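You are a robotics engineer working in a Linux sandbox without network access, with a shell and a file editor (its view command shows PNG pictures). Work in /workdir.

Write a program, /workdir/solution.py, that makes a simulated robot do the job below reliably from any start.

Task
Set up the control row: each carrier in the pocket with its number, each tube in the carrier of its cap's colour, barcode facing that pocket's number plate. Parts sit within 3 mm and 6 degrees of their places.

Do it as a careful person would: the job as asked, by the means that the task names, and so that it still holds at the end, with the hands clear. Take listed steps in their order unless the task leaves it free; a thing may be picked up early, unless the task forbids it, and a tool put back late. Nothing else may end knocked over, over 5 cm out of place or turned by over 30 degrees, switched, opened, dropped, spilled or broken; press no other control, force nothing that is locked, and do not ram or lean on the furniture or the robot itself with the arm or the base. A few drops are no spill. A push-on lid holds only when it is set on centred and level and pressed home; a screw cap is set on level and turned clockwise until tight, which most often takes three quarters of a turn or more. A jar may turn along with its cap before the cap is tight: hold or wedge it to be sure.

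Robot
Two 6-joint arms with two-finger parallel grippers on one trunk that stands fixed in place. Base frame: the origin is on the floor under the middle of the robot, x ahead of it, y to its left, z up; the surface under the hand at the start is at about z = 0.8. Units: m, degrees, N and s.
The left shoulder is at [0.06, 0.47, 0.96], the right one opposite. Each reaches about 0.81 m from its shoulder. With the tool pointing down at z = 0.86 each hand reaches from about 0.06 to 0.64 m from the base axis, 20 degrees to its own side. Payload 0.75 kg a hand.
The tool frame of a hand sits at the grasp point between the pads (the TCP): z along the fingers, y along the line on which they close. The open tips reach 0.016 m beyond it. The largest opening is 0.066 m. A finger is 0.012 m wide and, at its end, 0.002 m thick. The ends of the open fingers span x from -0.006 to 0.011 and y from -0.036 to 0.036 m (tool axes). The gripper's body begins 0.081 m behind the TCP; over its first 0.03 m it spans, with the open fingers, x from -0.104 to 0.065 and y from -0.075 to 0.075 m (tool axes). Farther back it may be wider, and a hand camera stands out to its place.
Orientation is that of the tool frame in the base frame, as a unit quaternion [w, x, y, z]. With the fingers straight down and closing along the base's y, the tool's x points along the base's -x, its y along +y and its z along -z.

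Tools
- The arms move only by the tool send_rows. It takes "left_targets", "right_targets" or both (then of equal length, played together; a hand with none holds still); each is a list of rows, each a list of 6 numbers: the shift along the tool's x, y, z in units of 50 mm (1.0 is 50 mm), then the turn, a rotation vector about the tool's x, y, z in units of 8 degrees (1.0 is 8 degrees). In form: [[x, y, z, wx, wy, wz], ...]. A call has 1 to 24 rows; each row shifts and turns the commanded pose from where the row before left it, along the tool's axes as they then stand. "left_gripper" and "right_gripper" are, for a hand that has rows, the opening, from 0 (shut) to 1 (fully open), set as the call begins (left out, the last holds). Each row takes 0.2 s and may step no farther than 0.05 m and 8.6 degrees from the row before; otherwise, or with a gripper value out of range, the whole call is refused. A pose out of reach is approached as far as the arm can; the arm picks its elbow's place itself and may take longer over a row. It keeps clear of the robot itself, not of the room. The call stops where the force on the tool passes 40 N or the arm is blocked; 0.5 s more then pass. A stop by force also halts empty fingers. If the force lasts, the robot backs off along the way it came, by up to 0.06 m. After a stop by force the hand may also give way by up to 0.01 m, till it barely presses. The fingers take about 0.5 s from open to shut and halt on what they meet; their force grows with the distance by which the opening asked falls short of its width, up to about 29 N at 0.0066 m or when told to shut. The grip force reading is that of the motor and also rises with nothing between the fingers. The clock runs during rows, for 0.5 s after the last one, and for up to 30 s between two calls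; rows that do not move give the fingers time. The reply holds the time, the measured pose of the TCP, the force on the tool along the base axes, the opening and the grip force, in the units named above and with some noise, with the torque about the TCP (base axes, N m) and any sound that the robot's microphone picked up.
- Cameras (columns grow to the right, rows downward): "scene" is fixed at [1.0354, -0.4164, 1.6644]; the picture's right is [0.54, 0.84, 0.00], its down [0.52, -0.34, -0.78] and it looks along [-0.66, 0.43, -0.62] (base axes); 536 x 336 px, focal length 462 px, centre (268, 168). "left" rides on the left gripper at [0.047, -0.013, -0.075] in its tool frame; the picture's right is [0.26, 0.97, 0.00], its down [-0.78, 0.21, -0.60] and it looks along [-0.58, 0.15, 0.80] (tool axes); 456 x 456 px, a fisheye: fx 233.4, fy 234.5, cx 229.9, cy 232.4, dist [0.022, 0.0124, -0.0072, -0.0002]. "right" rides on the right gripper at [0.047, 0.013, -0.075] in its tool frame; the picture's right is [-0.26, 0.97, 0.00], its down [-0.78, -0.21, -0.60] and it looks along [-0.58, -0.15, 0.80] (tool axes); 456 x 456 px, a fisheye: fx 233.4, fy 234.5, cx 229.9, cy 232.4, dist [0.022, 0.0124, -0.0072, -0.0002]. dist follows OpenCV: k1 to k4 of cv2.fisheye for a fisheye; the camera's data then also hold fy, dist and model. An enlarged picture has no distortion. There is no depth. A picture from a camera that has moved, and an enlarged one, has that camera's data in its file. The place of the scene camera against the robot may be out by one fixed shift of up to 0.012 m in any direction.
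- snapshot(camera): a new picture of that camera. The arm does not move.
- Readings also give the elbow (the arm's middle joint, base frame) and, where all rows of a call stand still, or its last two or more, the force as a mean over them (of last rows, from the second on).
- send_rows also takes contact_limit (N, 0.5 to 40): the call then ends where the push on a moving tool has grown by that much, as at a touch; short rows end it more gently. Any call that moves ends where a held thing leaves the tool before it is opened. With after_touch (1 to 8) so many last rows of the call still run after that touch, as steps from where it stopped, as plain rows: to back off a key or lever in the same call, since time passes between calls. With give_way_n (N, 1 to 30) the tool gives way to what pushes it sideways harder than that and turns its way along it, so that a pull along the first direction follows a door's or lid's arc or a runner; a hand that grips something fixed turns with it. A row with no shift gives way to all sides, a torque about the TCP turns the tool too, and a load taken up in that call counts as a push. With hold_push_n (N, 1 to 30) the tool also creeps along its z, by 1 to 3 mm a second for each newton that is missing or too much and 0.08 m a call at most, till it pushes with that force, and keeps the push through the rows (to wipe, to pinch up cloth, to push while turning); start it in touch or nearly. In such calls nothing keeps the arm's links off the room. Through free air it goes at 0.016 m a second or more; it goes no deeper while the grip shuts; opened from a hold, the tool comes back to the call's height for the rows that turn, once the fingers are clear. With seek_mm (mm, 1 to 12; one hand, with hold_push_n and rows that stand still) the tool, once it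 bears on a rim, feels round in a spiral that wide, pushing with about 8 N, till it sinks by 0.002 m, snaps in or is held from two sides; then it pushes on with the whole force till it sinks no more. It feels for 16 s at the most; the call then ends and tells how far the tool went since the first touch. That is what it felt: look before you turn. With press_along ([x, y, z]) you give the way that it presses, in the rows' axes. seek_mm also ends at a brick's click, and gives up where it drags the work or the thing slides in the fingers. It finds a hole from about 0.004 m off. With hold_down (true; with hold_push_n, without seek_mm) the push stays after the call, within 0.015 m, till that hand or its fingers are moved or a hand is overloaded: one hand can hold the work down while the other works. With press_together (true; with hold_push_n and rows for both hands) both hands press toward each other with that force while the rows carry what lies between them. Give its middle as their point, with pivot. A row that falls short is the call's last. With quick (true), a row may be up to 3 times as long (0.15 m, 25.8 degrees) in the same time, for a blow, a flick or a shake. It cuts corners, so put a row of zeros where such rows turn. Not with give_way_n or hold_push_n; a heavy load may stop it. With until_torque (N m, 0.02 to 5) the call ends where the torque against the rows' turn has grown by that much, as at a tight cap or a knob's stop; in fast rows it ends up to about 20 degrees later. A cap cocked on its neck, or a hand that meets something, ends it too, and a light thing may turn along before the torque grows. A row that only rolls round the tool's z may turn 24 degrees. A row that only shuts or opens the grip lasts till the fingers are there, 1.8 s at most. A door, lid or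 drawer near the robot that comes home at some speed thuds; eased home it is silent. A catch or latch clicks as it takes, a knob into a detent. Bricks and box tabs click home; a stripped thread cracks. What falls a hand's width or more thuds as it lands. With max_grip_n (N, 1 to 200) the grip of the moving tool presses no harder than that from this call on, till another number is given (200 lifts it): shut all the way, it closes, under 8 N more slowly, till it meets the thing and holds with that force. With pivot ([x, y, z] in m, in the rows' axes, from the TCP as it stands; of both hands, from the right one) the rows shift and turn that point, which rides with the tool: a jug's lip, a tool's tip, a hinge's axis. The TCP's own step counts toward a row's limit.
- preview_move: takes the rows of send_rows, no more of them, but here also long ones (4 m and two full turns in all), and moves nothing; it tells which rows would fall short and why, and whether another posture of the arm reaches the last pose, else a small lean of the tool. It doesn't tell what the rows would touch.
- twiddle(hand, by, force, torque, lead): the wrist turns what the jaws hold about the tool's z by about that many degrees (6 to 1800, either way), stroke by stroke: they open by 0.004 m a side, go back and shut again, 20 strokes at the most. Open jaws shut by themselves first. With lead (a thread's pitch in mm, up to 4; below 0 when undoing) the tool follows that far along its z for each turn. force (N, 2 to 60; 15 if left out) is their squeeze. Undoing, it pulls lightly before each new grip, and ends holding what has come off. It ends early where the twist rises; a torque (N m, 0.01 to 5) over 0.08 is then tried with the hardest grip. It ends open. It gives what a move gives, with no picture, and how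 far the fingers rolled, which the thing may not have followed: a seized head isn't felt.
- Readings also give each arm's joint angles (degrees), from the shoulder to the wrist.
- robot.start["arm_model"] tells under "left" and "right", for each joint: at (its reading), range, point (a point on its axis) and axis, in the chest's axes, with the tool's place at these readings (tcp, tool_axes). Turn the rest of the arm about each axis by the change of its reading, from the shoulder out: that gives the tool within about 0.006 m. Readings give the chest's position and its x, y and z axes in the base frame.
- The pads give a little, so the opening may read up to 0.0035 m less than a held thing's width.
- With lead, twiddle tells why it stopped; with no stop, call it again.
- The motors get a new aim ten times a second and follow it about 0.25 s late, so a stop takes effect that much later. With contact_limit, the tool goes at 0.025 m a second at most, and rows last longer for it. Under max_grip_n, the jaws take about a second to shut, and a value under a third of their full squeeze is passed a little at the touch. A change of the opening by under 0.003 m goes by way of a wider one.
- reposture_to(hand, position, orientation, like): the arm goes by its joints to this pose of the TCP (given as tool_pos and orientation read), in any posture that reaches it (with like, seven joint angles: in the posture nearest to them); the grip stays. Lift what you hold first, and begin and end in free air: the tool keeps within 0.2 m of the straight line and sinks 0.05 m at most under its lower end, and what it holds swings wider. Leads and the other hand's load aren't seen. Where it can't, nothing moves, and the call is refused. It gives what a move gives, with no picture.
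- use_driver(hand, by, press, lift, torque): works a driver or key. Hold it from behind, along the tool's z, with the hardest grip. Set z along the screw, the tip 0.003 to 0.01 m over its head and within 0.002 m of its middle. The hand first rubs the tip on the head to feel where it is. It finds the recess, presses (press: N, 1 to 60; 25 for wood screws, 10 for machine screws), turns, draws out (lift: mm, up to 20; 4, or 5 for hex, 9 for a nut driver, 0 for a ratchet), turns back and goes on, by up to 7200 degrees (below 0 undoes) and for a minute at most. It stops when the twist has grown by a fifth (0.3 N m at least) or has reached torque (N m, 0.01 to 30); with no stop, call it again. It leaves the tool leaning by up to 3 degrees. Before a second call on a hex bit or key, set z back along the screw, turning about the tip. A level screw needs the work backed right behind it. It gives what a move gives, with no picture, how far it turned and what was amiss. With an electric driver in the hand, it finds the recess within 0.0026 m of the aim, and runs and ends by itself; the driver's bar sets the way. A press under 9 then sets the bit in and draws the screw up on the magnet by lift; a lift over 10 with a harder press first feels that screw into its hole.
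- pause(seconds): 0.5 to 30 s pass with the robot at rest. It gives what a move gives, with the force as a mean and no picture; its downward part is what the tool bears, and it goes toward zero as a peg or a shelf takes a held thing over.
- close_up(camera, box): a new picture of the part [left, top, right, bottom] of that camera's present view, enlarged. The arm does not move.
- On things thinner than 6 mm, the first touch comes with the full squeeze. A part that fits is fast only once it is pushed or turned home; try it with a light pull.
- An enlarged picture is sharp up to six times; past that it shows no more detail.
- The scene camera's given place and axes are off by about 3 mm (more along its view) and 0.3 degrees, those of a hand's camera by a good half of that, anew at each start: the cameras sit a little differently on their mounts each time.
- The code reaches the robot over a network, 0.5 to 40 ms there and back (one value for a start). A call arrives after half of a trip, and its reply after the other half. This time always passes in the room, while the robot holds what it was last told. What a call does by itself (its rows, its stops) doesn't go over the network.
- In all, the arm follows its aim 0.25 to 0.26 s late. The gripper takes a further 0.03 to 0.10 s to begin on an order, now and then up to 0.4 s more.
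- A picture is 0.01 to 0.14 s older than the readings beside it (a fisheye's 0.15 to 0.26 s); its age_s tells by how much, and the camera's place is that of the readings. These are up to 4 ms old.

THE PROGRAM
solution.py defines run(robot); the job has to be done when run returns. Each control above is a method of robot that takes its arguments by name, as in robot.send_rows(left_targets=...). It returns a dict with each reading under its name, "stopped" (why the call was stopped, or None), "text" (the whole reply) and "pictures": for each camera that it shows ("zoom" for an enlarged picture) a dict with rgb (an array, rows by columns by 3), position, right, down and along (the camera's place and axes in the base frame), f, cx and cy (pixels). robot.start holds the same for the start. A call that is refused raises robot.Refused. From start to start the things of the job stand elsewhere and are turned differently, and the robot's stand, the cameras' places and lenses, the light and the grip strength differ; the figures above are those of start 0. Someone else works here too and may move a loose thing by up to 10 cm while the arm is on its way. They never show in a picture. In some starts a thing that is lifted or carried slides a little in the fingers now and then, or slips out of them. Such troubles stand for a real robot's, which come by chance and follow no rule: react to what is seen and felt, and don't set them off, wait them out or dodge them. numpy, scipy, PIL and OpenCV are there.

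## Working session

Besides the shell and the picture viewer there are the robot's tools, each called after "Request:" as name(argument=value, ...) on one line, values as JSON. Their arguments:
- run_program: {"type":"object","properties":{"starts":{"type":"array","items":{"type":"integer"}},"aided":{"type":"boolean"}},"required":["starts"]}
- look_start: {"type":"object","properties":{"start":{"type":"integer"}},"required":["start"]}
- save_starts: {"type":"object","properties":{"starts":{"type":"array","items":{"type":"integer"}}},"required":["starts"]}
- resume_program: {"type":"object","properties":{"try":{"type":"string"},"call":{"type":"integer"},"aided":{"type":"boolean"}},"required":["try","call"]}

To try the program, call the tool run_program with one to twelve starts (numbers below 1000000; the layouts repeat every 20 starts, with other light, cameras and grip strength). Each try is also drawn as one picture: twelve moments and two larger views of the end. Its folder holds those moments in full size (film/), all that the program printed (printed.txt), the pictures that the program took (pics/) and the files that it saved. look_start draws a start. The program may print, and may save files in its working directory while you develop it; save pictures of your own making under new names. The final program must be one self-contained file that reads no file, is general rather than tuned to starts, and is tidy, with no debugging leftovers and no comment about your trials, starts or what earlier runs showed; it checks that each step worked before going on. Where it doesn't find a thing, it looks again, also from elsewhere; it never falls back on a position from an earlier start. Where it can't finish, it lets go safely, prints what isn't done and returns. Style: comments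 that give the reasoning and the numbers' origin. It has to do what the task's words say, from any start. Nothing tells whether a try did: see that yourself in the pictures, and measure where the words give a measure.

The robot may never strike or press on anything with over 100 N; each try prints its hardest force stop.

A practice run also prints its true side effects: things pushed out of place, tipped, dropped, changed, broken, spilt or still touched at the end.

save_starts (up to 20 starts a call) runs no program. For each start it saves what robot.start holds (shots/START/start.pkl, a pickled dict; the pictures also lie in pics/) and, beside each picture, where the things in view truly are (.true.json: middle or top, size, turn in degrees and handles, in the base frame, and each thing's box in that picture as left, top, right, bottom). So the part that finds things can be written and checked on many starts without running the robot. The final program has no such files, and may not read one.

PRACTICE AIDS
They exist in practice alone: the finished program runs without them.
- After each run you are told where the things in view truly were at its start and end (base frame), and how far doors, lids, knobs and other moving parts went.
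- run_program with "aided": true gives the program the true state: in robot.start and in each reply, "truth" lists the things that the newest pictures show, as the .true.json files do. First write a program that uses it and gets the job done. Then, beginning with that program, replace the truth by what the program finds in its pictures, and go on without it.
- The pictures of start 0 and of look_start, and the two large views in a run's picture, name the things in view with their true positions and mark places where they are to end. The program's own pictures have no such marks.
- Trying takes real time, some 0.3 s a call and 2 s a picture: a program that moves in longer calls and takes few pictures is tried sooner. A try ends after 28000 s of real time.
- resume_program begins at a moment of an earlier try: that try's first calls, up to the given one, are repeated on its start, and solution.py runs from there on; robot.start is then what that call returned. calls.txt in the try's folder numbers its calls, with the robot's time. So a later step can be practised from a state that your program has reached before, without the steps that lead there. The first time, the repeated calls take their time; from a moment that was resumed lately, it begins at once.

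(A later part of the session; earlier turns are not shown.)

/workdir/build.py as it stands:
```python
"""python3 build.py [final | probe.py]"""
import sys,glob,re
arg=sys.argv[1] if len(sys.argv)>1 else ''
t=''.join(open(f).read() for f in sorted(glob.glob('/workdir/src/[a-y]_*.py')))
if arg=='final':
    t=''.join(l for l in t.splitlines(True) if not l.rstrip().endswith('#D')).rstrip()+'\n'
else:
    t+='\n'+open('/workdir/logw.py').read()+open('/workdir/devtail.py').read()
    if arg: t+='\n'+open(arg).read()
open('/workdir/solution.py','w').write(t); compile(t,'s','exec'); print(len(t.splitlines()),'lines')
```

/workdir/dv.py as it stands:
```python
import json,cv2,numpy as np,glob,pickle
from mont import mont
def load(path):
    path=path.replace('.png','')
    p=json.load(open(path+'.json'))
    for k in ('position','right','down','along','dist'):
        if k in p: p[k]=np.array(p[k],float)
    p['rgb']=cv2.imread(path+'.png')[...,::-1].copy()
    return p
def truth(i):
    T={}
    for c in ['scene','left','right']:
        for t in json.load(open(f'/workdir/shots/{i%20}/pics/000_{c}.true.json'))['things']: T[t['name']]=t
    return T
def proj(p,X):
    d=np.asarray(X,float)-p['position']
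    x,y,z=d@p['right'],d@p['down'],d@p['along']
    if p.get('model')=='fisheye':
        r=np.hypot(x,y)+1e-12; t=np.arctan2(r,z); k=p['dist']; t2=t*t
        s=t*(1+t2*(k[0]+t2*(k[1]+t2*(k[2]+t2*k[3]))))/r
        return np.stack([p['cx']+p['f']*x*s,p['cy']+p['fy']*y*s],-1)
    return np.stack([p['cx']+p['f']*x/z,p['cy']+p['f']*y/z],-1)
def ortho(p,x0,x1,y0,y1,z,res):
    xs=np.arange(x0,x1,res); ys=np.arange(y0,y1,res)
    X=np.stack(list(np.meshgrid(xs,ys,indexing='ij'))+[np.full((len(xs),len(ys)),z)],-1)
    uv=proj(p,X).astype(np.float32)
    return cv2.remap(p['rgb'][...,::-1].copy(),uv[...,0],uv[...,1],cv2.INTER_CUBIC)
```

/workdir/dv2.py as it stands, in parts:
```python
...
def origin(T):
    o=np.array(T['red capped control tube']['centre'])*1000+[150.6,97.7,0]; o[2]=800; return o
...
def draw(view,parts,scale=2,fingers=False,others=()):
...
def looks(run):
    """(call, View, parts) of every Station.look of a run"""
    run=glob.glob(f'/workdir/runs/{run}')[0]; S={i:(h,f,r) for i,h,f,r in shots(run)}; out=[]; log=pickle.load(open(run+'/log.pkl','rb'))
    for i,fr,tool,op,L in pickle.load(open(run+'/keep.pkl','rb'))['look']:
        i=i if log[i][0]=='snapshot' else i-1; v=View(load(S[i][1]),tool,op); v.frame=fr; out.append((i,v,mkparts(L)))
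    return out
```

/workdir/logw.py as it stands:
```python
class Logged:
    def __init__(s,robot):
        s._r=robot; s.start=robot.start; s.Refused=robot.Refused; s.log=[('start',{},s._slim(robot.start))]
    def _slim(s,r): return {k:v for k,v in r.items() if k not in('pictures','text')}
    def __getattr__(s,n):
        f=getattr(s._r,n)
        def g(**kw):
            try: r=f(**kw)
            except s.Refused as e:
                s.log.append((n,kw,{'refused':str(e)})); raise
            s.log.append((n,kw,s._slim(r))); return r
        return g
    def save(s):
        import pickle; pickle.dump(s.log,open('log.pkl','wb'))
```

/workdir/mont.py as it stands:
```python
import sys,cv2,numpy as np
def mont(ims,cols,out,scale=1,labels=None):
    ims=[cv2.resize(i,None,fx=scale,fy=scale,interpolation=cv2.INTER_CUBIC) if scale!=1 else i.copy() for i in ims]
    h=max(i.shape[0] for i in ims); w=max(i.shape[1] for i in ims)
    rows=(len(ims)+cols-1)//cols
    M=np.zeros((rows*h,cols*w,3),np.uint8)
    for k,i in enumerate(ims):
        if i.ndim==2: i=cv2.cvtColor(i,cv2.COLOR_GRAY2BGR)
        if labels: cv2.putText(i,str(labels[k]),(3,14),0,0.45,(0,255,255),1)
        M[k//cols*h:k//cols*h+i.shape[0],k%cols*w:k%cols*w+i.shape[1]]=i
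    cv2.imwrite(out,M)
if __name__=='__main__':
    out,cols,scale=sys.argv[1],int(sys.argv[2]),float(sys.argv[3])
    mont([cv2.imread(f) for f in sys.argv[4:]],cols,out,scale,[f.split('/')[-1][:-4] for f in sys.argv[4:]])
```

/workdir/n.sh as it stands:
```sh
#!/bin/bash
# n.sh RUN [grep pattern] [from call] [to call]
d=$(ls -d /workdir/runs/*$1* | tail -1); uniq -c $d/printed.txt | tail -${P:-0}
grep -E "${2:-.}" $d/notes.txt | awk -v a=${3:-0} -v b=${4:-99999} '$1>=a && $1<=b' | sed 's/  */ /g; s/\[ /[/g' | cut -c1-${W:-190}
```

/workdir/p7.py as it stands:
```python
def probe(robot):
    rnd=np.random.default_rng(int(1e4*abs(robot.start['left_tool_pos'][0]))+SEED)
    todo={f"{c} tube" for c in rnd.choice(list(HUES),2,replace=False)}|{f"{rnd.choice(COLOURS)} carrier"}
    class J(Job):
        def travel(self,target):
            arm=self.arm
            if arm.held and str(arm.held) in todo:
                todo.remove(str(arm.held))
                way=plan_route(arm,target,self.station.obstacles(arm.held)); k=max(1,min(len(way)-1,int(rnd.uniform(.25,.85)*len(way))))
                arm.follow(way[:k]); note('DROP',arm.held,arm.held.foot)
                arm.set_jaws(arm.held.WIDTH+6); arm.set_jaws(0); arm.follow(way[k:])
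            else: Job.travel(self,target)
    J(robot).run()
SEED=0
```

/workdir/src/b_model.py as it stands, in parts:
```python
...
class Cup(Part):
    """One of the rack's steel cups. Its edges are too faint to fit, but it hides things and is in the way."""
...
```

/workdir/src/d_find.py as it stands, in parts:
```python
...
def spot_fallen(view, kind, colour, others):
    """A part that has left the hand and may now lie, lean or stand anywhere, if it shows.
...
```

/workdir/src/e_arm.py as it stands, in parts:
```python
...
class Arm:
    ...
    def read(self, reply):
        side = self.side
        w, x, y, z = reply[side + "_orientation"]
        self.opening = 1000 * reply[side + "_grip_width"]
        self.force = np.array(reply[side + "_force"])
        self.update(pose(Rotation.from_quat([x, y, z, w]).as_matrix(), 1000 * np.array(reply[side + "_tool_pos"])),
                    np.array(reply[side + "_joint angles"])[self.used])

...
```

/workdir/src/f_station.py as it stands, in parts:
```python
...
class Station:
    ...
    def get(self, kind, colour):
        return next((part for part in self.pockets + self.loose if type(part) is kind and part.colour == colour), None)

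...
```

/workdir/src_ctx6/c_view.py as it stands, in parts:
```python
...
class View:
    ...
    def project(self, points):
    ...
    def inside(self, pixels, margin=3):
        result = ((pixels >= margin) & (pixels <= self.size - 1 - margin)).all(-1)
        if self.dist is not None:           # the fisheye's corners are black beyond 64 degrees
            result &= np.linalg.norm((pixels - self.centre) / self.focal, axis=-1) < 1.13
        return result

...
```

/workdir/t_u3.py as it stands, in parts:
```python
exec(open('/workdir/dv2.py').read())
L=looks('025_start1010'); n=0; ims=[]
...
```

Request:
run_program(starts=[1014,1015,1016,1017], aided=true)

```text
start 1014: the program ran to its end; ended at 707 s after 460 calls; force stops 0; side effects: none; picture: runs/026_start1014/film.png
truly, at the start (base frame, m): red banded carrier middle [0.351, 0.188, 0.823], turned 138.0 degrees; yellow banded carrier middle [0.46, 0.209, 0.823], turned 134.0 degrees; green banded carrier middle [0.454, -0.153, 0.823], turned -52.0 degrees; blue banded carrier middle [0.346, 0.035, 0.823], turned 78.0 degrees; grey banded carrier middle [0.553, 0.223, 0.823], turned 89.0 degrees; red capped control tube middle [0.355, -0.078, 0.845], turned -40.0 degrees; yellow capped control tube middle [0.355, -0.166, 0.845], turned -125.0 degrees; green capped control tube middle [0.355, -0.034, 0.845], turned -80.0 degrees; blue capped control tube middle [0.355, -0.122, 0.845], turned -155.0 degrees; far left drawer middle [0.428, -0.006, 0.626], slid to 0.0 (shut 0.0, open 0.36)
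truly, at the end (base frame, m): red banded carrier middle [0.518, 0.135, 0.828], turned 144.0 degrees; yellow banded carrier middle [0.509, 0.078, 0.828], turned 113.0 degrees; green banded carrier middle [0.506, 0.019, 0.828], turned -54.0 degrees; blue banded carrier middle [0.508, -0.04, 0.828], turned 95.0 degrees; grey banded carrier middle [0.518, -0.095, 0.828], turned 54.0 degrees; red capped control tube middle [0.518, 0.136, 0.863], turned -90.0 degrees; yellow capped control tube middle [0.51, 0.078, 0.863], turned -89.0 degrees; green capped control tube middle [0.506, 0.019, 0.863], turned -91.0 degrees; blue capped control tube middle [0.508, -0.04, 0.863], turned -91.0 degrees; flat-top tube carrier middle [0.609, -0.546, 0.913], turned -65.0 degrees; sample tube middle [0.66, -0.539, 0.946], turned -30.0 degrees; funnel-mouth tube carrier middle [0.66, -0.539, 0.913], turned -80.0 degrees
truly, parts that move: far left drawer slides from 0 (shut) to 360 (open) mm: 0 at the start, 0 to 0 on the way, 0 at the end; middle left drawer slides from 0 (shut) to 360 (open) mm: 0 at the start, 0 to 0 on the way, 0 at the end
The control row is set up.

start 1015: the program ran to its end; ended at 583 s after 414 calls; force stops 0; side effects: none; picture: runs/026_start1015/film.png
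truly, at the start (base frame, m): red banded carrier middle [0.373, -0.167, 0.823], turned -27.0 degrees; yellow banded carrier middle [0.301, 0.245, 0.823], turned 127.0 degrees; green banded carrier middle [0.418, 0.225, 0.823], turned 8.0 degrees; blue banded carrier middle [0.282, 0.163, 0.823], turned 81.0 degrees; grey banded carrier middle [0.356, 0.124, 0.823], turned 68.0 degrees; red capped control tube middle [0.305, -0.078, 0.845], turned -40.0 degrees; yellow capped control tube middle [0.305, -0.166, 0.845], turned -125.0 degrees; green capped control tube middle [0.305, -0.034, 0.845], turned -80.0 degrees; blue capped control tube middle [0.305, -0.122, 0.845], turned -155.0 degrees; far left drawer middle [0.378, -0.006, 0.626], slid to 0.0 (shut 0.0, open 0.36)
truly, at the end (base frame, m): red banded carrier middle [0.468, 0.136, 0.828], turned -17.0 degrees; yellow banded carrier middle [0.459, 0.077, 0.828], turned -163.0 degrees; green banded carrier middle [0.456, 0.019, 0.828], turned -16.0 degrees; blue banded carrier middle [0.459, -0.038, 0.828], turned 101.0 degrees; grey banded carrier middle [0.468, -0.095, 0.828], turned 28.0 degrees; red capped control tube middle [0.468, 0.135, 0.863], turned -90.0 degrees; yellow capped control tube middle [0.459, 0.077, 0.863], turned -89.0 degrees; green capped control tube middle [0.456, 0.019, 0.863], turned -91.0 degrees; blue capped control tube middle [0.459, -0.039, 0.863], turned -90.0 degrees; flat-top tube carrier middle [0.559, -0.546, 0.913], turned -65.0 degrees; sample tube middle [0.61, -0.539, 0.946], turned -30.0 degrees; funnel-mouth tube carrier middle [0.61, -0.539, 0.913], turned -80.0 degrees
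truly, parts that move: far left drawer slides from 0 (shut) to 360 (open) mm: 0 at the start, 0 to 0 on the way, 0 at the end; middle left drawer slides from 0 (shut) to 360 (open) mm: 0 at the start, 0 to 0 on the way, 0 at the end
Trouble: there is no room for the hand at the yellow carrier.
The control row is set up.

start 1016: the program ran to its end; ended at 715 s after 500 calls; force stops 0; side effects: none; picture: runs/026_start1016/film.png
truly, at the start (base frame, m): red banded carrier middle [0.461, -0.002, 0.823], turned -84.0 degrees; yellow banded carrier middle [0.581, 0.228, 0.823], turned -94.0 degrees; green banded carrier middle [0.451, 0.256, 0.823], turned 73.0 degrees; blue banded carrier middle [0.348, 0.153, 0.823], turned -7.0 degrees; grey banded carrier middle [0.421, 0.162, 0.823], turned 66.0 degrees; red capped control tube middle [0.405, -0.078, 0.845], turned -40.0 degrees; yellow capped control tube middle [0.405, -0.166, 0.845], turned -125.0 degrees; green capped control tube middle [0.405, -0.034, 0.845], turned -80.0 degrees; blue capped control tube middle [0.405, -0.122, 0.845], turned -155.0 degrees; far left drawer middle [0.478, -0.006, 0.626], slid to 0.0 (shut 0.0, open 0.36)
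truly, at the end (base frame, m): red banded carrier middle [0.567, 0.135, 0.828], turned -18.0 degrees; yellow banded carrier middle [0.559, 0.078, 0.828], turned -73.0 degrees; green banded carrier middle [0.554, 0.019, 0.828], turned 78.0 degrees; blue banded carrier middle [0.559, -0.037, 0.828], turned -21.0 degrees; grey banded carrier middle [0.568, -0.095, 0.828], turned 41.0 degrees; red capped control tube middle [0.566, 0.136, 0.863], turned -89.0 degrees; yellow capped control tube middle [0.559, 0.078, 0.863], turned -89.0 degrees; green capped control tube middle [0.554, 0.019, 0.863], turned -91.0 degrees; blue capped control tube middle [0.559, -0.037, 0.863], turned -91.0 degrees; flat-top tube carrier middle [0.659, -0.546, 0.913], turned -65.0 degrees
truly, parts that move: far left drawer slides from 0 (shut) to 360 (open) mm: 0 at the start, 0 to 0 on the way, 0 at the end; middle left drawer slides from 0 (shut) to 360 (open) mm: 0 at the start, 0 to 0 on the way, 0 at the end
The control row is set up.

start 1017: the program ran to its end; ended at 646 s after 430 calls; force stops 0; side effects: none; picture: runs/026_start1017/film.png
truly, at the start (base frame, m): red banded carrier middle [0.344, 0.071, 0.823], turned 110.0 degrees; yellow banded carrier middle [0.353, 0.143, 0.823], turned -178.0 degrees; green banded carrier middle [0.245, -0.034, 0.823], turned -29.0 degrees; blue banded carrier middle [0.345, -0.033, 0.823], turned 130.0 degrees; grey banded carrier middle [0.465, 0.197, 0.823], turned -154.0 degrees; red capped control tube middle [0.305, -0.128, 0.845], turned -40.0 degrees; yellow capped control tube middle [0.305, -0.216, 0.845], turned -125.0 degrees; green capped control tube middle [0.305, -0.084, 0.845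], turned -80.0 degrees; blue capped control tube middle [0.305, -0.172, 0.845], turned -155.0 degrees
truly, at the end (base frame, m): red banded carrier middle [0.468, 0.085, 0.828], turned 115.0 degrees; yellow banded carrier middle [0.459, 0.028, 0.828], turned 171.0 degrees; green banded carrier middle [0.456, -0.03, 0.828], turned -74.0 degrees; blue banded carrier middle [0.458, -0.087, 0.828], turned 119.0 degrees; grey banded carrier middle [0.468, -0.145, 0.828], turned 172.0 degrees; red capped control tube middle [0.468, 0.086, 0.863], turned -92.0 degrees; yellow capped control tube middle [0.46, 0.028, 0.863], turned -90.0 degrees; green capped control tube middle [0.457, -0.03, 0.863], turned -90.0 degrees; blue capped control tube middle [0.458, -0.087, 0.863], turned -89.0 degrees; flat-top tube carrier middle [0.559, -0.596, 0.913], turned -65.0 degrees; sample tube middle [0.61, -0.589, 0.946], turned -30.0 degrees; funnel-mouth tube carrier middle [0.61, -0.589, 0.913], turned -80.0 degrees
truly, parts that move: far left drawer slides from 0 (shut) to 360 (open) mm: 0 at the start, 0 to 0 on the way, 0 at the end; middle left drawer slides from 0 (shut) to 360 (open) mm: 0 at the start, 0 to 0 on the way, 0 at the end
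Trouble: there is no room for the hand at the green carrier's place.
The control row is set up.
```

```bash
cd /workdir; for s in 1014 1015 1016 1017; do echo == $s; W=150 ./n.sh 026_start$s "PLAN|TROUBLE|forget|add .*carrier|MISSING|PLACED|DROP" | awk 'NR>5' | head -19; done
```

```text
== 1014
40 PLACED blue carrier None [29.1 14.5 18.2] 91.93 0.91 0.00
65 PLACED blue carrier None [0.5 -1.6 44.8] 179.20 0.80 0.00
65 DROP blue carrier [-124.5 -1.6 44.8] 179.20
65 forget blue carrier
65 MISSING blue carrier [-124.4 -2.0]
67 add blue carrier [-125.2 -0.9 46.5] 178.98 83 0.82
67 PLAN blue carrier left None [-134.7 57.5 18.4] [-0.87 -0.50 0.00] cost 26.85 h 35.00 tilt 48 -80 30
90 PLACED blue carrier None [28.9 18.1 19.8] 94.29 0.70 0.00
90 PLAN blue carrier left blue pocket [3.0 -58.0 4.3] [0.00 0.00 1.00] cost 10.93 h 35.00 tilt -42 -150 -75
118 PLACED blue carrier blue pocket [0.67 -0.08 0.00] 0.00 0.89 0.00
118 PLAN red carrier left red pocket [12.0 116.0 4.3] [0.00 0.00 1.00] cost 0.08 h 35.00 tilt 12 -45 -40
140 PLACED red carrier red pocket [1.12 -0.35 0.00] 0.00 0.86 0.00
140 PLAN yellow carrier left yellow pocket [3.0 58.0 4.3] [0.00 0.00 1.00] cost 0.87 h 35.00 tilt 18 -40 -60
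168 PLACED yellow carrier yellow pocket [-0.47 1.40 0.00] 0.00 0.89 0.00
168 PLAN green carrier right green pocket [0.0 0.0 4.3] [0.00 0.00 1.00] cost 6.91 h 35.00 tilt 36 70 65
192 PLACED green carrier green pocket [0.59 0.11 0.00] 0.00 0.88 0.00
192 PLAN grey carrier left None [-185.0 20.0 0.0] [0.00 0.00 1.00] cost 9.88 h 35.00 tilt 24 -20 -50
216 PLACED grey carrier None [1.42 -1.73 0.00] 0.00 0.94 0.00
216 PLAN grey carrier right grey pocket [12.0 -116.0 4.3] [0.00 0.00 1.00] cost 2.68 h 35.00 tilt 18 50 45
== 1015
6 add yellow carrier [-154.4 225.0 -0.0] 0.00 44 1.00
8 add red carrier [-82.2 -187.8 -0.0] 0.00 45 1.00
43 PLACED yellow carrier None [-28.2 -16.3 21.0] 94.96 0.65 0.00
46 TROUBLE there is no room for the hand at the yellow carrier
47 DROP yellow carrier [-172.2 25.5 19.0] 94.16
47 forget yellow carrier
47 MISSING yellow carrier [-142.1 43.0]
49 add yellow carrier [-172.4 23.3 19.2] 93.54 97 0.75
49 PLAN yellow carrier left yellow pocket [3.0 58.0 4.3] [0.00 0.00 1.00] cost 12.93 h 35.00 tilt -36 30 -5
73 PLACED yellow carrier yellow pocket [0.06 -1.14 0.00] 0.00 0.79 0.00
73 PLAN green carrier left green pocket [0.0 0.0 4.3] [0.00 0.00 1.00] cost 1.14 h 35.00 tilt 24 -40 -65
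97 PLACED green carrier green pocket [0.83 -0.71 0.00] 0.00 0.87 0.00
97 PLAN blue carrier left blue pocket [3.0 -58.0 4.3] [0.00 0.00 1.00] cost 4.01 h 35.00 tilt 30 -85 -65
121 PLACED blue carrier blue pocket [0.09 -0.12 0.00] 0.00 0.92 0.00
121 PLAN grey carrier right grey pocket [12.0 -116.0 4.3] [0.00 0.00 1.00] cost 6.11 h 35.00 tilt 36 60 20
150 PLACED grey carrier grey pocket [0.39 0.63 0.00] 0.00 0.96 0.00
150 PLAN red carrier right None [-185.0 20.0 0.0] [0.00 0.00 1.00] cost 7.19 h 35.00 tilt 12 75 75
173 PLACED red carrier None [0.04 -0.35 0.00] 0.00 0.85 0.00
173 PLAN red carrier left red pocket [12.0 116.0 4.3] [0.00 0.00 1.00] cost 2.03 h 35.00 tilt 12 -60 -50
== 1016
37 PLACED red carrier None [27.8 18.6 18.0] 93.91 0.81 0.00
61 PLACED red carrier None [-0.9 0.8 47.3] 179.84 1.00 0.00
61 DROP red carrier [-165.9 100.8 47.3] 179.84
61 forget red carrier
61 MISSING red carrier [-166.0 100.8]
63 add red carrier [-166.5 102.2 47.2] 178.80 81 0.85
63 PLAN red carrier left None [-134.7 57.5 18.4] [-0.87 -0.50 0.00] cost 33.69 h 35.00 tilt -48 -115 -145
91 PLACED red carrier None [28.4 17.5 17.8] 93.93 0.76 0.00
91 PLAN red carrier left red pocket [12.0 116.0 4.3] [0.00 0.00 1.00] cost 11.32 h 35.00 tilt -42 -150 -10
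116 PLACED red carrier red pocket [0.44 -0.67 0.00] 0.00 0.87 0.00
116 PLAN yellow carrier left yellow pocket [3.0 58.0 4.3] [0.00 0.00 1.00] cost 3.67 h 35.00 tilt 30 -35 -15
140 PLACED yellow carrier yellow pocket [0.16 1.06 0.00] 0.00 0.95 0.00
140 PLAN green carrier left green pocket [0.0 0.0 4.3] [0.00 0.00 1.00] cost 6.60 h 35.00 tilt 36 -60 -60
162 PLACED green carrier green pocket [-1.64 0.26 0.00] 0.00 0.89 0.00
162 PLAN blue carrier right blue pocket [3.0 -58.0 4.3] [0.00 0.00 1.00] cost 7.30 h 35.00 tilt 42 65 55
191 PLACED blue carrier blue pocket [0.15 0.19 0.00] 0.00 0.95 0.00
191 PLAN grey carrier left None [-185.0 20.0 0.0] [0.00 0.00 1.00] cost 8.69 h 35.00 tilt 12 -40 -50
216 PLACED grey carrier None [0.97 -1.15 0.00] 0.00 0.94 0.00
216 PLAN grey carrier right grey pocket [12.0 -116.0 4.3] [0.00 0.00 1.00] cost 3.68 h 35.00 tilt 30 55 40
== 1017
40 PLACED green carrier None [-34.7 -1.5 19.5] 98.72 0.73 0.00
56 TROUBLE there is no room for the hand at the green carrier's place
58 DROP green carrier [-146.4 -261.5 61.9] 179.48
58 forget green carrier
58 PLAN green carrier right None [-84.6 -231.5 18.7] [-0.58 -0.81 0.00] cost 10.20 h 35.93 tilt -48 20 -120
70 PLACED green carrier None [17.5 30.6 21.8] 94.87 0.76 0.00
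70 MISSING green carrier [-146.6 -261.7]
73 add green carrier [-83.0 -226.7 17.8] 96.90 124 0.84
73 PLAN green carrier right green pocket [0.0 0.0 4.3] [0.00 0.00 1.00] cost 14.41 h 35.00 tilt -42 -120 -15
104 PLACED green carrier green pocket [0.11 0.55 0.00] 0.00 0.87 0.00
104 PLAN blue carrier right blue pocket [3.0 -58.0 4.3] [0.00 0.00 1.00] cost 0.78 h 35.00 tilt 6 55 45
126 PLACED blue carrier blue pocket [-0.57 0.10 0.00] 0.00 0.86 0.00
126 PLAN red carrier left red pocket [12.0 116.0 4.3] [0.00 0.00 1.00] cost 2.04 h 35.00 tilt 12 -50 -45
153 PLACED red carrier red pocket [0.65 0.65 0.00] 0.00 0.85 0.00
153 PLAN yellow carrier left yellow pocket [3.0 58.0 4.3] [0.00 0.00 1.00] cost 0.78 h 35.00 tilt 18 -50 -60
175 PLACED yellow carrier yellow pocket [0.96 0.57 0.00] 0.00 0.83 0.00
175 PLAN grey carrier left None [-165.0 40.0 0.0] [0.00 0.00 1.00] cost 7.53 h 35.00 tilt 18 -40 -60
197 PLACED grey carrier None [1.33 -1.88 0.00] 0.00 0.94 0.00
197 PLAN grey carrier right grey pocket [12.0 -116.0 4.3] [0.00 0.00 1.00] cost 2.32 h 35.00 tilt 18 60 45
```

```bash
cd /workdir; python3 build.py p7.py
```

```text
2080 lines
```

Request:
run_program(starts=[18,1018,1019,1020,1021,1022], aided=true)

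```text
start 18: the program ran to its end; ended at 745 s after 538 calls; force stops 0; side effects: none; picture: runs/027_start18/film.png
truly, at the start (base frame, m): red banded carrier middle [0.42, 0.141, 0.823], turned -179.0 degrees; yellow banded carrier middle [0.353, -0.01, 0.823], turned -34.0 degrees; green banded carrier middle [0.444, -0.229, 0.823], turned 67.0 degrees; blue banded carrier middle [0.356, 0.086, 0.823], turned -4.0 degrees; grey banded carrier middle [0.534, 0.175, 0.823], turned 90.0 degrees; red capped control tube middle [0.355, -0.128, 0.845], turned -40.0 degrees; yellow capped control tube middle [0.355, -0.216, 0.845], turned -125.0 degrees; green capped control tube middle [0.355, -0.084, 0.845], turned -80.0 degrees; blue capped control tube middle [0.355, -0.172, 0.845], turned -155.0 degrees; far left drawer middle [0.428, -0.056, 0.626], slid to 0.0 (shut 0.0, open 0.36); pack of surface wipes middle [0.42, -0.05, 0.609], turned -93.0 degrees
truly, at the end (base frame, m): red banded carrier middle [0.516, 0.085, 0.828], turned -178.0 degrees; yellow banded carrier middle [0.508, 0.027, 0.828], turned -42.0 degrees; green banded carrier middle [0.506, -0.029, 0.828], turned 108.0 degrees; blue banded carrier middle [0.508, -0.087, 0.828], turned -16.0 degrees; grey banded carrier middle [0.517, -0.145, 0.828], turned 56.0 degrees; red capped control tube middle [0.516, 0.084, 0.863], turned -90.0 degrees; yellow capped control tube middle [0.508, 0.026, 0.863], turned -90.0 degrees; green capped control tube middle [0.506, -0.029, 0.863], turned -90.0 degrees; blue capped control tube middle [0.509, -0.086, 0.863], turned -91.0 degrees; flat-top tube carrier middle [0.609, -0.596, 0.913], turned -65.0 degrees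; sample tube middle [0.66, -0.589, 0.946], turned -30.0 degrees; funnel-mouth tube carrier middle [0.66, -0.589, 0.913], turned -80.0 degrees
truly, parts that move: far left drawer slides from 0 (shut) to 360 (open) mm: 0 at the start, 0 to 0 on the way, 0 at the end
Trouble: the green carrier slipped out of the fingers.
Trouble: the green carrier is not where it was.
Trouble: the green tube slipped out of the fingers.
Trouble: the red tube slipped out of the fingers.
The control row is set up.

start 1018: the program ran to its end; ended at 978 s after 655 calls; force stops 0; side effects: none; picture: runs/027_start1018/film.png
truly, at the start (base frame, m): red banded carrier middle [0.42, 0.141, 0.823], turned -179.0 degrees; yellow banded carrier middle [0.353, -0.01, 0.823], turned -34.0 degrees; green banded carrier middle [0.444, -0.229, 0.823], turned 67.0 degrees; blue banded carrier middle [0.356, 0.086, 0.823], turned -4.0 degrees; grey banded carrier middle [0.534, 0.175, 0.823], turned 90.0 degrees; red capped control tube middle [0.355, -0.128, 0.845], turned -40.0 degrees; yellow capped control tube middle [0.355, -0.216, 0.845], turned -125.0 degrees; green capped control tube middle [0.355, -0.084, 0.845], turned -80.0 degrees; blue capped control tube middle [0.355, -0.172, 0.845], turned -155.0 degrees
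truly, at the end (base frame, m): red banded carrier middle [0.518, 0.086, 0.828], turned -176.0 degrees; yellow banded carrier middle [0.508, 0.027, 0.828], turned -43.0 degrees; green banded carrier middle [0.505, -0.029, 0.828], turned 72.0 degrees; blue banded carrier middle [0.508, -0.088, 0.828], turned -144.0 degrees; grey banded carrier middle [0.517, -0.146, 0.828], turned 54.0 degrees; red capped control tube middle [0.518, 0.086, 0.863], turned -91.0 degrees; yellow capped control tube middle [0.509, 0.027, 0.863], turned -91.0 degrees; green capped control tube middle [0.506, -0.029, 0.863], turned -92.0 degrees; blue capped control tube middle [0.508, -0.088, 0.863], turned -89.0 degrees; flat-top tube carrier middle [0.609, -0.596, 0.913], turned -65.0 degrees; sample tube middle [0.66, -0.589, 0.946], turned -30.0 degrees; funnel-mouth tube carrier middle [0.66, -0.589, 0.913], turned -80.0 degrees
truly, parts that move: far left drawer slides from 0 (shut) to 360 (open) mm: 0 at the start, 0 to 0 on the way, 0 at the end; middle left drawer slides from 0 (shut) to 360 (open) mm: 0 at the start, 0 to 0 on the way, 0 at the end
Trouble: the right arm did not get there (stopped in row 5 (right hand): the held thing left the tool; the commanded pose is now the measured one).
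Trouble: there is no room for the hand at the blue carrier.
Trouble: the blue tube slipped out of the fingers.
Trouble: the green tube slipped out of the fingers.
The control row is set up.

start 1019: the program ran to its end; ended at 855 s after 562 calls; force stops 0; side effects: none; picture: runs/027_start1019/film.png
truly, at the start (base frame, m): red banded carrier middle [0.456, -0.165, 0.823], turned 171.0 degrees; yellow banded carrier middle [0.397, 0.131, 0.823], turned 136.0 degrees; green banded carrier middle [0.518, 0.111, 0.823], turned 5.0 degrees; blue banded carrier middle [0.385, -0.062, 0.823], turned -98.0 degrees; grey banded carrier middle [0.426, 0.059, 0.823], turned 112.0 degrees; red capped control tube middle [0.405, -0.178, 0.845], turned -40.0 degrees; yellow capped control tube middle [0.405, -0.266, 0.845], turned -125.0 degrees; green capped control tube middle [0.405, -0.134, 0.845], turned -80.0 degrees; blue capped control tube middle [0.405, -0.222, 0.845], turned -155.0 degrees; full take-up core middle [0.43, 0.07, 0.606], turned -90.0 degrees; flat-top tube carrier middle [0.659, -0.646, 0.913], turned -65.0 degrees
truly, at the end (base frame, m): red banded carrier middle [0.567, 0.037, 0.828], turned 107.0 degrees; yellow banded carrier middle [0.559, -0.021, 0.828], turned 121.0 degrees; green banded carrier middle [0.556, -0.08, 0.828], turned -40.0 degrees; blue banded carrier middle [0.558, -0.139, 0.828], turned -103.0 degrees; grey banded carrier middle [0.567, -0.196, 0.828], turned 102.0 degrees; red capped control tube middle [0.567, 0.036, 0.863], turned -91.0 degrees; yellow capped control tube middle [0.559, -0.021, 0.863], turned -88.0 degrees; green capped control tube middle [0.557, -0.079, 0.863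], turned -88.0 degrees; blue capped control tube middle [0.558, -0.14, 0.863], turned -89.0 degrees
truly, parts that move: far left drawer slides from 0 (shut) to 360 (open) mm: 0 at the start, 0 to 0 on the way, 0 at the end; middle left drawer slides from 0 (shut) to 360 (open) mm: 0 at the start, 0 to 0 on the way, 0 at the end
Trouble: the grey carrier slipped out of the fingers.
Trouble: the green carrier is not where it was.
Trouble: the yellow tube slipped out of the fingers.
Trouble: the red tube slipped out of the fingers.
The control row is set up.

start 1020: the program ran to its end; ended at 684 s after 476 calls; force stops 0; side effects: none; picture: runs/027_start1020/film.png
truly, at the start (base frame, m): red banded carrier middle [0.265, 0.175, 0.823], turned -127.0 degrees; yellow banded carrier middle [0.332, 0.175, 0.823], turned 11.0 degrees; green banded carrier middle [0.345, 0.098, 0.823], turned -117.0 degrees; blue banded carrier middle [0.358, 0.021, 0.823], turned 151.0 degrees; grey banded carrier middle [0.436, 0.216, 0.823], turned 11.0 degrees; red capped control tube middle [0.305, -0.078, 0.845], turned -40.0 degrees; yellow capped control tube middle [0.305, -0.166, 0.845], turned -125.0 degrees; green capped control tube middle [0.305, -0.034, 0.845], turned -80.0 degrees; blue capped control tube middle [0.305, -0.122, 0.845], turned -155.0 degrees
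truly, at the end (base frame, m): red banded carrier middle [0.468, 0.137, 0.828], turned 85.0 degrees; yellow banded carrier middle [0.458, 0.079, 0.828], turned 1.0 degrees; green banded carrier middle [0.456, 0.021, 0.828], turned -127.0 degrees; blue banded carrier middle [0.458, -0.037, 0.828], turned 169.0 degrees; grey banded carrier middle [0.468, -0.096, 0.828], turned -23.0 degrees; red capped control tube middle [0.468, 0.137, 0.863], turned -90.0 degrees; yellow capped control tube middle [0.458, 0.08, 0.863], turned -91.0 degrees; green capped control tube middle [0.456, 0.021, 0.863], turned -90.0 degrees; blue capped control tube middle [0.458, -0.037, 0.863], turned -90.0 degrees; flat-top tube carrier middle [0.559, -0.546, 0.913], turned -65.0 degrees; sample tube middle [0.61, -0.539, 0.946], turned -30.0 degrees; funnel-mouth tube carrier middle [0.61, -0.539, 0.913], turned -80.0 degrees
truly, parts that move: middle left drawer slides from 0 (shut) to 360 (open) mm: 0 at the start, 0 to 0 on the way, 0 at the end; far left drawer slides from 0 (shut) to 360 (open) mm: 0 at the start, 0 to 0 on the way, 0 at the end
Trouble: the red carrier slipped out of the fingers.
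Trouble: the green tube slipped out of the fingers.
Trouble: the red tube slipped out of the fingers.
The control row is set up.

start 1021: the program ran to its end; ended at 826 s after 606 calls; force stops 0; side effects: none; picture: runs/027_start1021/film.png
truly, at the start (base frame, m): red banded carrier middle [0.356, 0.022, 0.823], turned 85.0 degrees; yellow banded carrier middle [0.343, 0.256, 0.823], turned 84.0 degrees; green banded carrier middle [0.361, -0.092, 0.823], turned 119.0 degrees; blue banded carrier middle [0.48, 0.24, 0.823], turned -71.0 degrees; grey banded carrier middle [0.357, 0.192, 0.823], turned -33.0 degrees; red capped control tube middle [0.305, -0.078, 0.845], turned -40.0 degrees; yellow capped control tube middle [0.305, -0.166, 0.845], turned -125.0 degrees; green capped control tube middle [0.305, -0.034, 0.845], turned -80.0 degrees; blue capped control tube middle [0.305, -0.122, 0.845], turned -155.0 degrees
truly, at the end (base frame, m): red banded carrier middle [0.467, 0.135, 0.828], turned -155.0 degrees; yellow banded carrier middle [0.459, 0.077, 0.828], turned 78.0 degrees; green banded carrier middle [0.455, 0.019, 0.828], turned 80.0 degrees; blue banded carrier middle [0.458, -0.039, 0.828], turned -67.0 degrees; grey banded carrier middle [0.468, -0.095, 0.828], turned -47.0 degrees; red capped control tube middle [0.467, 0.135, 0.863], turned -90.0 degrees; yellow capped control tube middle [0.459, 0.077, 0.863], turned -90.0 degrees; green capped control tube middle [0.455, 0.019, 0.863], turned -88.0 degrees; blue capped control tube middle [0.458, -0.039, 0.863], turned -91.0 degrees; flat-top tube carrier middle [0.559, -0.546, 0.913], turned -65.0 degrees; sample tube middle [0.61, -0.539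, 0.946], turned -30.0 degrees; funnel-mouth tube carrier middle [0.61, -0.539, 0.913], turned -80.0 degrees
truly, parts that move: middle left drawer slides from 0 (shut) to 360 (open) mm: 0 at the start, 0 to 0 on the way, 0 at the end; far left drawer slides from 0 (shut) to 360 (open) mm: 0 at the start, 0 to 0 on the way, 0 at the end
Trouble: the red carrier slipped out of the fingers.
Trouble: the red carrier is not where it was.
Trouble: the green tube slipped out of the fingers.
Trouble: there is no room for the hand at the green tube.
Trouble: there is no room for the hand at the green tube.
Trouble: the red tube slipped out of the fingers.
The control row is set up.

start 1022: the program ran to its end; ended at 1116 s after 584 calls; force stops 0; side effects: qc puck3 on the floor; picture: runs/027_start1022/film.png
truly, at the start (base frame, m): red banded carrier middle [0.321, 0.108, 0.823], turned 48.0 degrees; yellow banded carrier middle [0.381, 0.274, 0.823], turned 130.0 degrees; green banded carrier middle [0.38, 0.196, 0.823], turned 97.0 degrees; blue banded carrier middle [0.512, 0.322, 0.823], turned -157.0 degrees; grey banded carrier middle [0.49, 0.259, 0.823], turned -99.0 degrees; red capped control tube middle [0.355, -0.028, 0.845], turned -40.0 degrees; yellow capped control tube middle [0.355, -0.116, 0.845], turned -125.0 degrees; green capped control tube middle [0.355, 0.016, 0.845], turned -80.0 degrees; blue capped control tube middle [0.355, -0.072, 0.845], turned -155.0 degrees; far left drawer middle [0.428, 0.044, 0.626], slid to 0.0 (shut 0.0, open 0.36)
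truly, at the end (base frame, m): red banded carrier middle [0.517, 0.187, 0.828], turned 64.0 degrees; yellow banded carrier middle [0.509, 0.127, 0.828], turned 105.0 degrees; blue banded carrier middle [0.508, 0.013, 0.828], turned -161.0 degrees; grey banded carrier middle [0.517, -0.046, 0.828], turned -92.0 degrees; red capped control tube middle [0.43, 0.117, 0.81], turned -79.0 degrees; yellow capped control tube middle [0.509, 0.126, 0.863], turned -90.0 degrees; green capped control tube middle [0.355, 0.016, 0.845], turned -80.0 degrees; blue capped control tube middle [0.508, 0.014, 0.863], turned -90.0 degrees; flat-top tube carrier middle [0.609, -0.496, 0.913], turned -65.0 degrees; sample tube middle [0.66, -0.489, 0.946], turned -30.0 degrees; funnel-mouth tube carrier middle [0.66, -0.489, 0.913], turned -80.0 degrees
truly, parts that move: far left drawer slides from 0 (shut) to 360 (open) mm: 0 at the start, 0 to 0 on the way, 0 at the end; middle left drawer slides from 0 (shut) to 360 (open) mm: 0 at the start, 0 to 0 on the way, 0 at the end
Trouble: the left arm did not get there (stopped in row 5 (left hand): the held thing left the tool; the commanded pose is now the measured one).
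Trouble: the red tube slipped out of the fingers.
Not done: green carrier, red tube, green tube.
```

```bash
cd /workdir; W=170 ./n.sh 027_start1022 "PLAN|TROUBLE|forget|add |PLACED|DROP|route" | grep -v "^[0-9]* route" | awk 'NR>9' | head -40; W=170 ./n.sh 027_start1022 "route|HOLD|TROUBLE|DROP" 15 60 | head
```

```text
15 PLAN red carrier left red pocket [12.0 116.0 4.3] [0.00 0.00 1.00] cost 0.01 h 35.00 tilt 12 -50 -35
38 PLACED red carrier red pocket [-0.22 0.43 0.00] 0.00 0.86 0.00
38 PLAN yellow carrier left yellow pocket [3.0 58.0 4.3] [0.00 0.00 1.00] cost 0.33 h 35.00 tilt 18 -35 -60
60 PLACED yellow carrier yellow pocket [0.17 -0.14 0.00] 0.00 0.85 0.00
60 PLAN green carrier left green pocket [0.0 0.0 4.3] [0.00 0.00 1.00] cost 0.95 h 35.00 tilt 24 -60 -65
72 DROP green carrier [-67.6 44.3 21.7]
76 TROUBLE the left arm did not get there (stopped in row 5 (left hand): the held thing left the tool; the commanded pose is now the measured one)
80 forget green carrier
254 PLAN blue carrier left blue pocket [3.0 -58.0 4.3] [0.00 0.00 1.00] cost 4.34 h 35.00 tilt 30 -40 -45
277 PLACED blue carrier blue pocket [-0.60 0.78 0.00] 0.00 0.92 0.00
277 PLAN grey carrier left grey pocket [12.0 -116.0 4.3] [0.00 0.00 1.00] cost 7.45 h 35.00 tilt 36 -55 -50
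302 PLACED grey carrier grey pocket [-1.18 0.53 0.00] 0.00 1.00 0.00
302 PLAN red tube left red carrier [11.8 116.5 22.5] [0.00 0.00 1.00] cost 3.96 h 73.00 tilt 30 -10 -10
306 PLAN red tube left red carrier [11.8 116.5 22.5] [0.00 0.00 1.00] cost 2.58 h 73.00 tilt 36 0 -50
321 DROP red tube [-20.6 55.9 64.6]
324 TROUBLE the red tube slipped out of the fingers
327 forget red tube
410 add grey carrier [-71.4 40.1 0.7] 2.38 44 0.80
414 add unread carrier [-55.6 22.6 0.8] 1.01 41 0.85
416 forget unread carrier
489 PLAN blue tube left blue carrier [2.8 -57.2 22.4] [0.00 0.00 1.00] cost 6.27 h 73.00 tilt 36 -35 -35
494 PLAN blue tube left blue carrier [2.7 -57.6 22.4] [0.00 0.00 1.00] cost 1.64 h 73.00 tilt 36 -95 -30
532 PLACED blue tube blue carrier [-0.74 1.05 0.00] 0.19 0.76 -0.16
532 PLAN yellow tube left yellow carrier [3.4 57.6 22.5] [0.00 0.00 1.00] cost 5.82 h 73.00 tilt 36 -45 -45
536 PLAN yellow tube left yellow carrier [3.4 57.6 22.5] [0.00 0.00 1.00] cost 1.46 h 73.00 tilt 36 -60 -25
571 PLACED yellow tube yellow carrier [0.13 0.08 0.00] 0.16 0.62 -0.20
16 route left [-109.6 64.3 160.9] [-183.9 37.0 86.0] nod 0 top 160.90 cost 109.01
26 HOLD red carrier 31.60 [-1.14 0.16 -1.91] [0.1 0.4 57.3] 0.76
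26 route left [-187.3 38.5 52.4] [12.0 115.8 70.2] nod 0 top 70.24 cost 224.20
28 HOLD red carrier 31.60 [-1.1 0.2 -2.0] [0.3 -0.3 57.3] 0.78
30 HOLD red carrier 31.60 [-1.1 0.1 -2.1] [-0.4 0.3 57.3] 0.83
35 HOLD red carrier 31.60 [-1.13 0.16 -1.91] [0.2 -0.1 57.3] 0.78
39 route left [13.2 114.9 82.1] [-124.1 204.8 86.0] nod 0 top 86.00 cost 164.13
49 HOLD yellow carrier 31.30 [0.57 0.14 -1.11] [-0.3 0.2 57.3] 0.83
49 route left [-124.4 205.4 56.0] [3.3 57.3 71.5] nod 0 top 71.51 cost 225.44
51 HOLD yellow carrier 31.30 [0.62 0.10 -1.14] [0.4 -0.2 57.3] 0.91
```

View /workdir/runs/027_start1022/film.png

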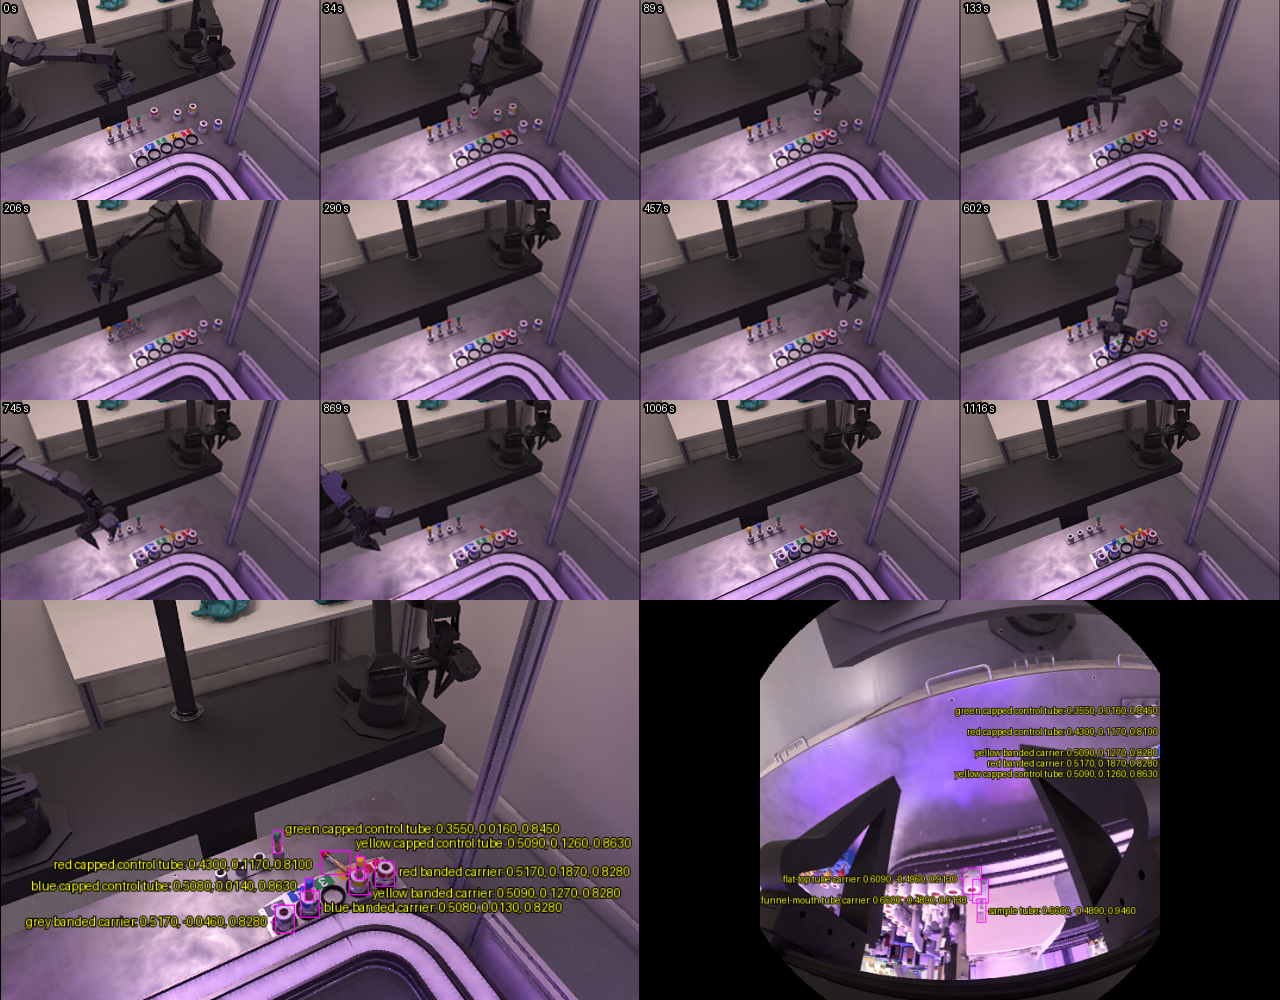

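```bash
cd /workdir; cat > t_u4.py <<'EOF'
exec(open('/workdir/dv2.py').read())
L=looks('027_start1022'); ims=[]; n=0
log=pickle.load(open('runs/027_start1022/log.pkl','rb')); T={t['name']:t for t in log[0][2]['truth']}; o=origin(T)
for r in log[327:340]:
    for t in r[2].get('truth',[]):
        if t['name'].startswith('red capped'): tt=t
print(tt); c=np.array(tt['centre'])*1000-o; print(c)
for call,v,parts in L:
    if 327<=call<=380 and v.inside(v.project(c),50) and n<12:
        n+=1; others=parts+[Cup((-150,y)) for y in (-54,-98,-142,-186)]
        p=spot_fallen(v,Tube,'red',others)
        print(call,None if p is None else (p.foot,p.axis,p.count,p.support))
        Z=2; im=draw(v,[p] if p else [],Z,others=others); u=(v.project(c)*Z).astype(int)
        im=np.pad(im,((130,130),(130,130),(0,0)))[u[1]:u[1]+260,u[0]:u[0]+260].copy(); cv2.putText(im,str(call),(3,14),0,.5,(255,255,255)); ims.append(im)
ims+=[np.zeros_like(ims[0])]*(-len(ims)%6)
cv2.imwrite('v/a.png',np.vstack([np.hstack(ims[k:k+6]) for k in range(0,len(ims),6)]))
EOF
export OMP_NUM_THREADS=1; python3 t_u4.py; W=170 ./n.sh 027_start1022 "MISSING" 327 340
```

```text
{'name': 'red capped control tube', 'centre': [0.43, 0.117, 0.81], 'size': [0.017, 0.017, 0.08], 'yaw': -79.0, 'tilt': 93, 'foot_top_z': [0.797, 0.824]}
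[-75.6  47.3  10. ]
330 None
332 None
334 None
340 None
342 None
344 None
348 None
350 None
352 None
354 None
359 None
361 None
327 MISSING green carrier red tube [10.5 116.9]
330 MISSING green carrier red tube (5, 130)
332 MISSING green carrier red tube (-90, 130)
334 MISSING green carrier red tube (5, 15)
336 MISSING green carrier red tube (5, 245)
338 MISSING green carrier red tube (-90, 15)
340 MISSING green carrier red tube (-90, 245)
```

View /workdir/v/a.png

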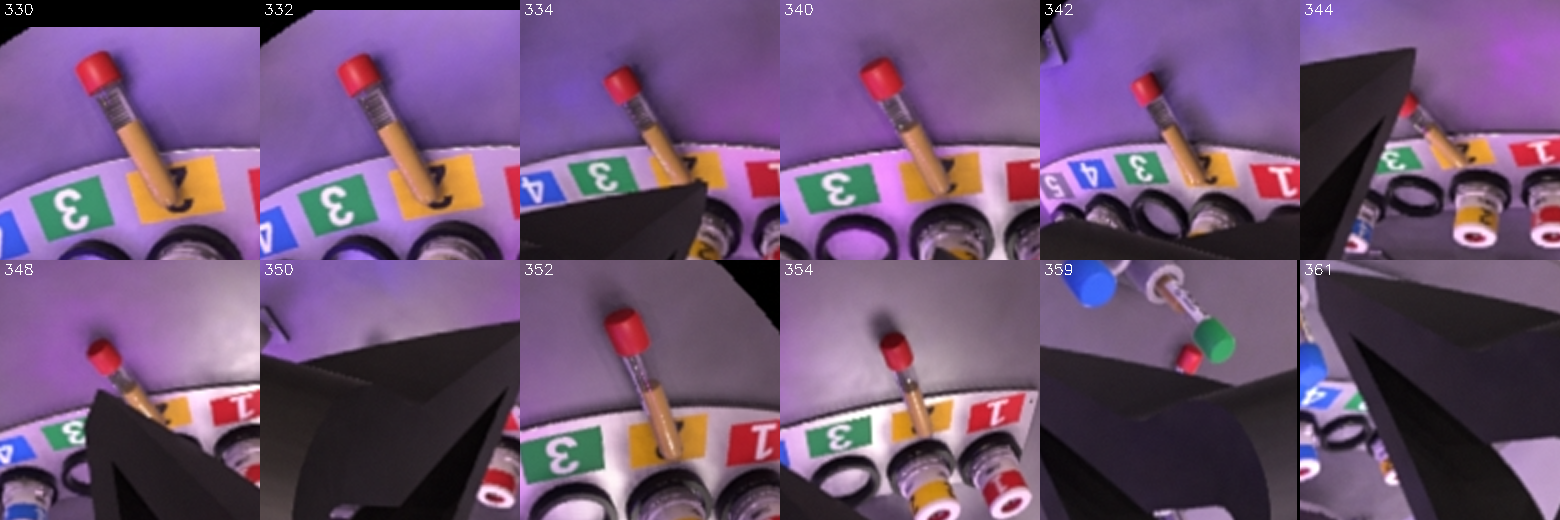

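```bash
cd /workdir; cat t_f1.py
```

```text
exec(open('/workdir/dv2.py').read())
import multiprocessing as mp
def job(s):
    run=f'018_start{s}'; log=pickle.load(open(f'runs/{run}/log.pkl','rb')); out=[]
    o=origin({t['name']:t for t in log[0][2]['truth']})
    drops=[(int(l.split()[0]),*l.split()[2:4]) for l in open(f'runs/{run}/notes.txt') if ' DROP ' in l]
    L=looks(run); L=[l for l in L[:-8] if any(0<l[0]-d[0]<=4 for d in drops)]+L[-8:]
    for n,(i,v,P) in enumerate(L):
        T={t['name']:t for t in log[i][2]['truth']}
        todo=[d for d in drops if d[0]<i] if n>=len(L)-8 else [d for d in drops if 0<i-d[0]<=4]
        cups=[Cup(np.array([-150.,y,0])) for y in(-54,-98,-142,-186)]
        for _,c,k in [d for d in todo if sys.argv[1] in d[2]]:
            kind=Tube if k=='tube' else Carrier
            others=[p for p in P if str(p)!=f'{c} {k}']+cups
            t0=time.time(); p=spot_fallen(v,kind,c,others); dt=time.time()-t0
            t=T.get(c+(' capped control tube' if k=='tube' else ' banded carrier'))
            tc=np.array(t['centre'])*1000-o if t else None
            vis=t is not None and v.inside(v.project(tc[None]),15)[0] and not v.hidden(tc[None],others)[0]
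            m=p.foot+p.axis*p.HEIGHT/2 if p else None
            out.append(dict(s=s,i=i,name=f'{c} {k}',vis=vis,dist=np.linalg.norm(tc-v.eye) if t else 0,tc=tc,tilt=t['tilt'] if t else 0,m=m,frame=p.frame if p else None,lean=p.lean if p else 0,count=p.count if p else 0,sup=p.support if p else 0,score=p.score if p else 0,dt=dt,bottom=p.bottom if p else 0))
    return out
if __name__=='__main__':
    R=sum(mp.Pool(2).map(job,[0,11,8,12,15,16]),[]); pickle.dump(R,open('/tmp/f1.pkl','wb'))
    print('time',np.mean([r['dt'] for r in R]))
    for key in sorted({(r['s'],r['name']) for r in R}):
        rr=[r for r in R if (r['s'],r['name'])==key]; t=[r for r in rr if r['tc'] is not None]
        txt=[]
        for r in rr:
            if r['m'] is None: txt.append('-' if r['vis'] else ''); continue
            e=np.linalg.norm(r['m']-r['tc']) if r['tc'] is not None else 999
            txt.append((f"{r['sup']*100:.0f}/{r['count']}({e:.0f},{r['lean']-r['tilt']:.0f})" if e<15 else f"X{r['sup']*100:.0f}/{r['count']}") if r['sup']>.65 else ('-' if r['vis'] else ''))
        print(key[0],key[1].split()[0]+key[1].split()[1][0].upper(),t[-1]['tc'].round().astype(int) if t else '',t[-1]['tilt'] if t else '',' '.join(filter(None,txt)))
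```

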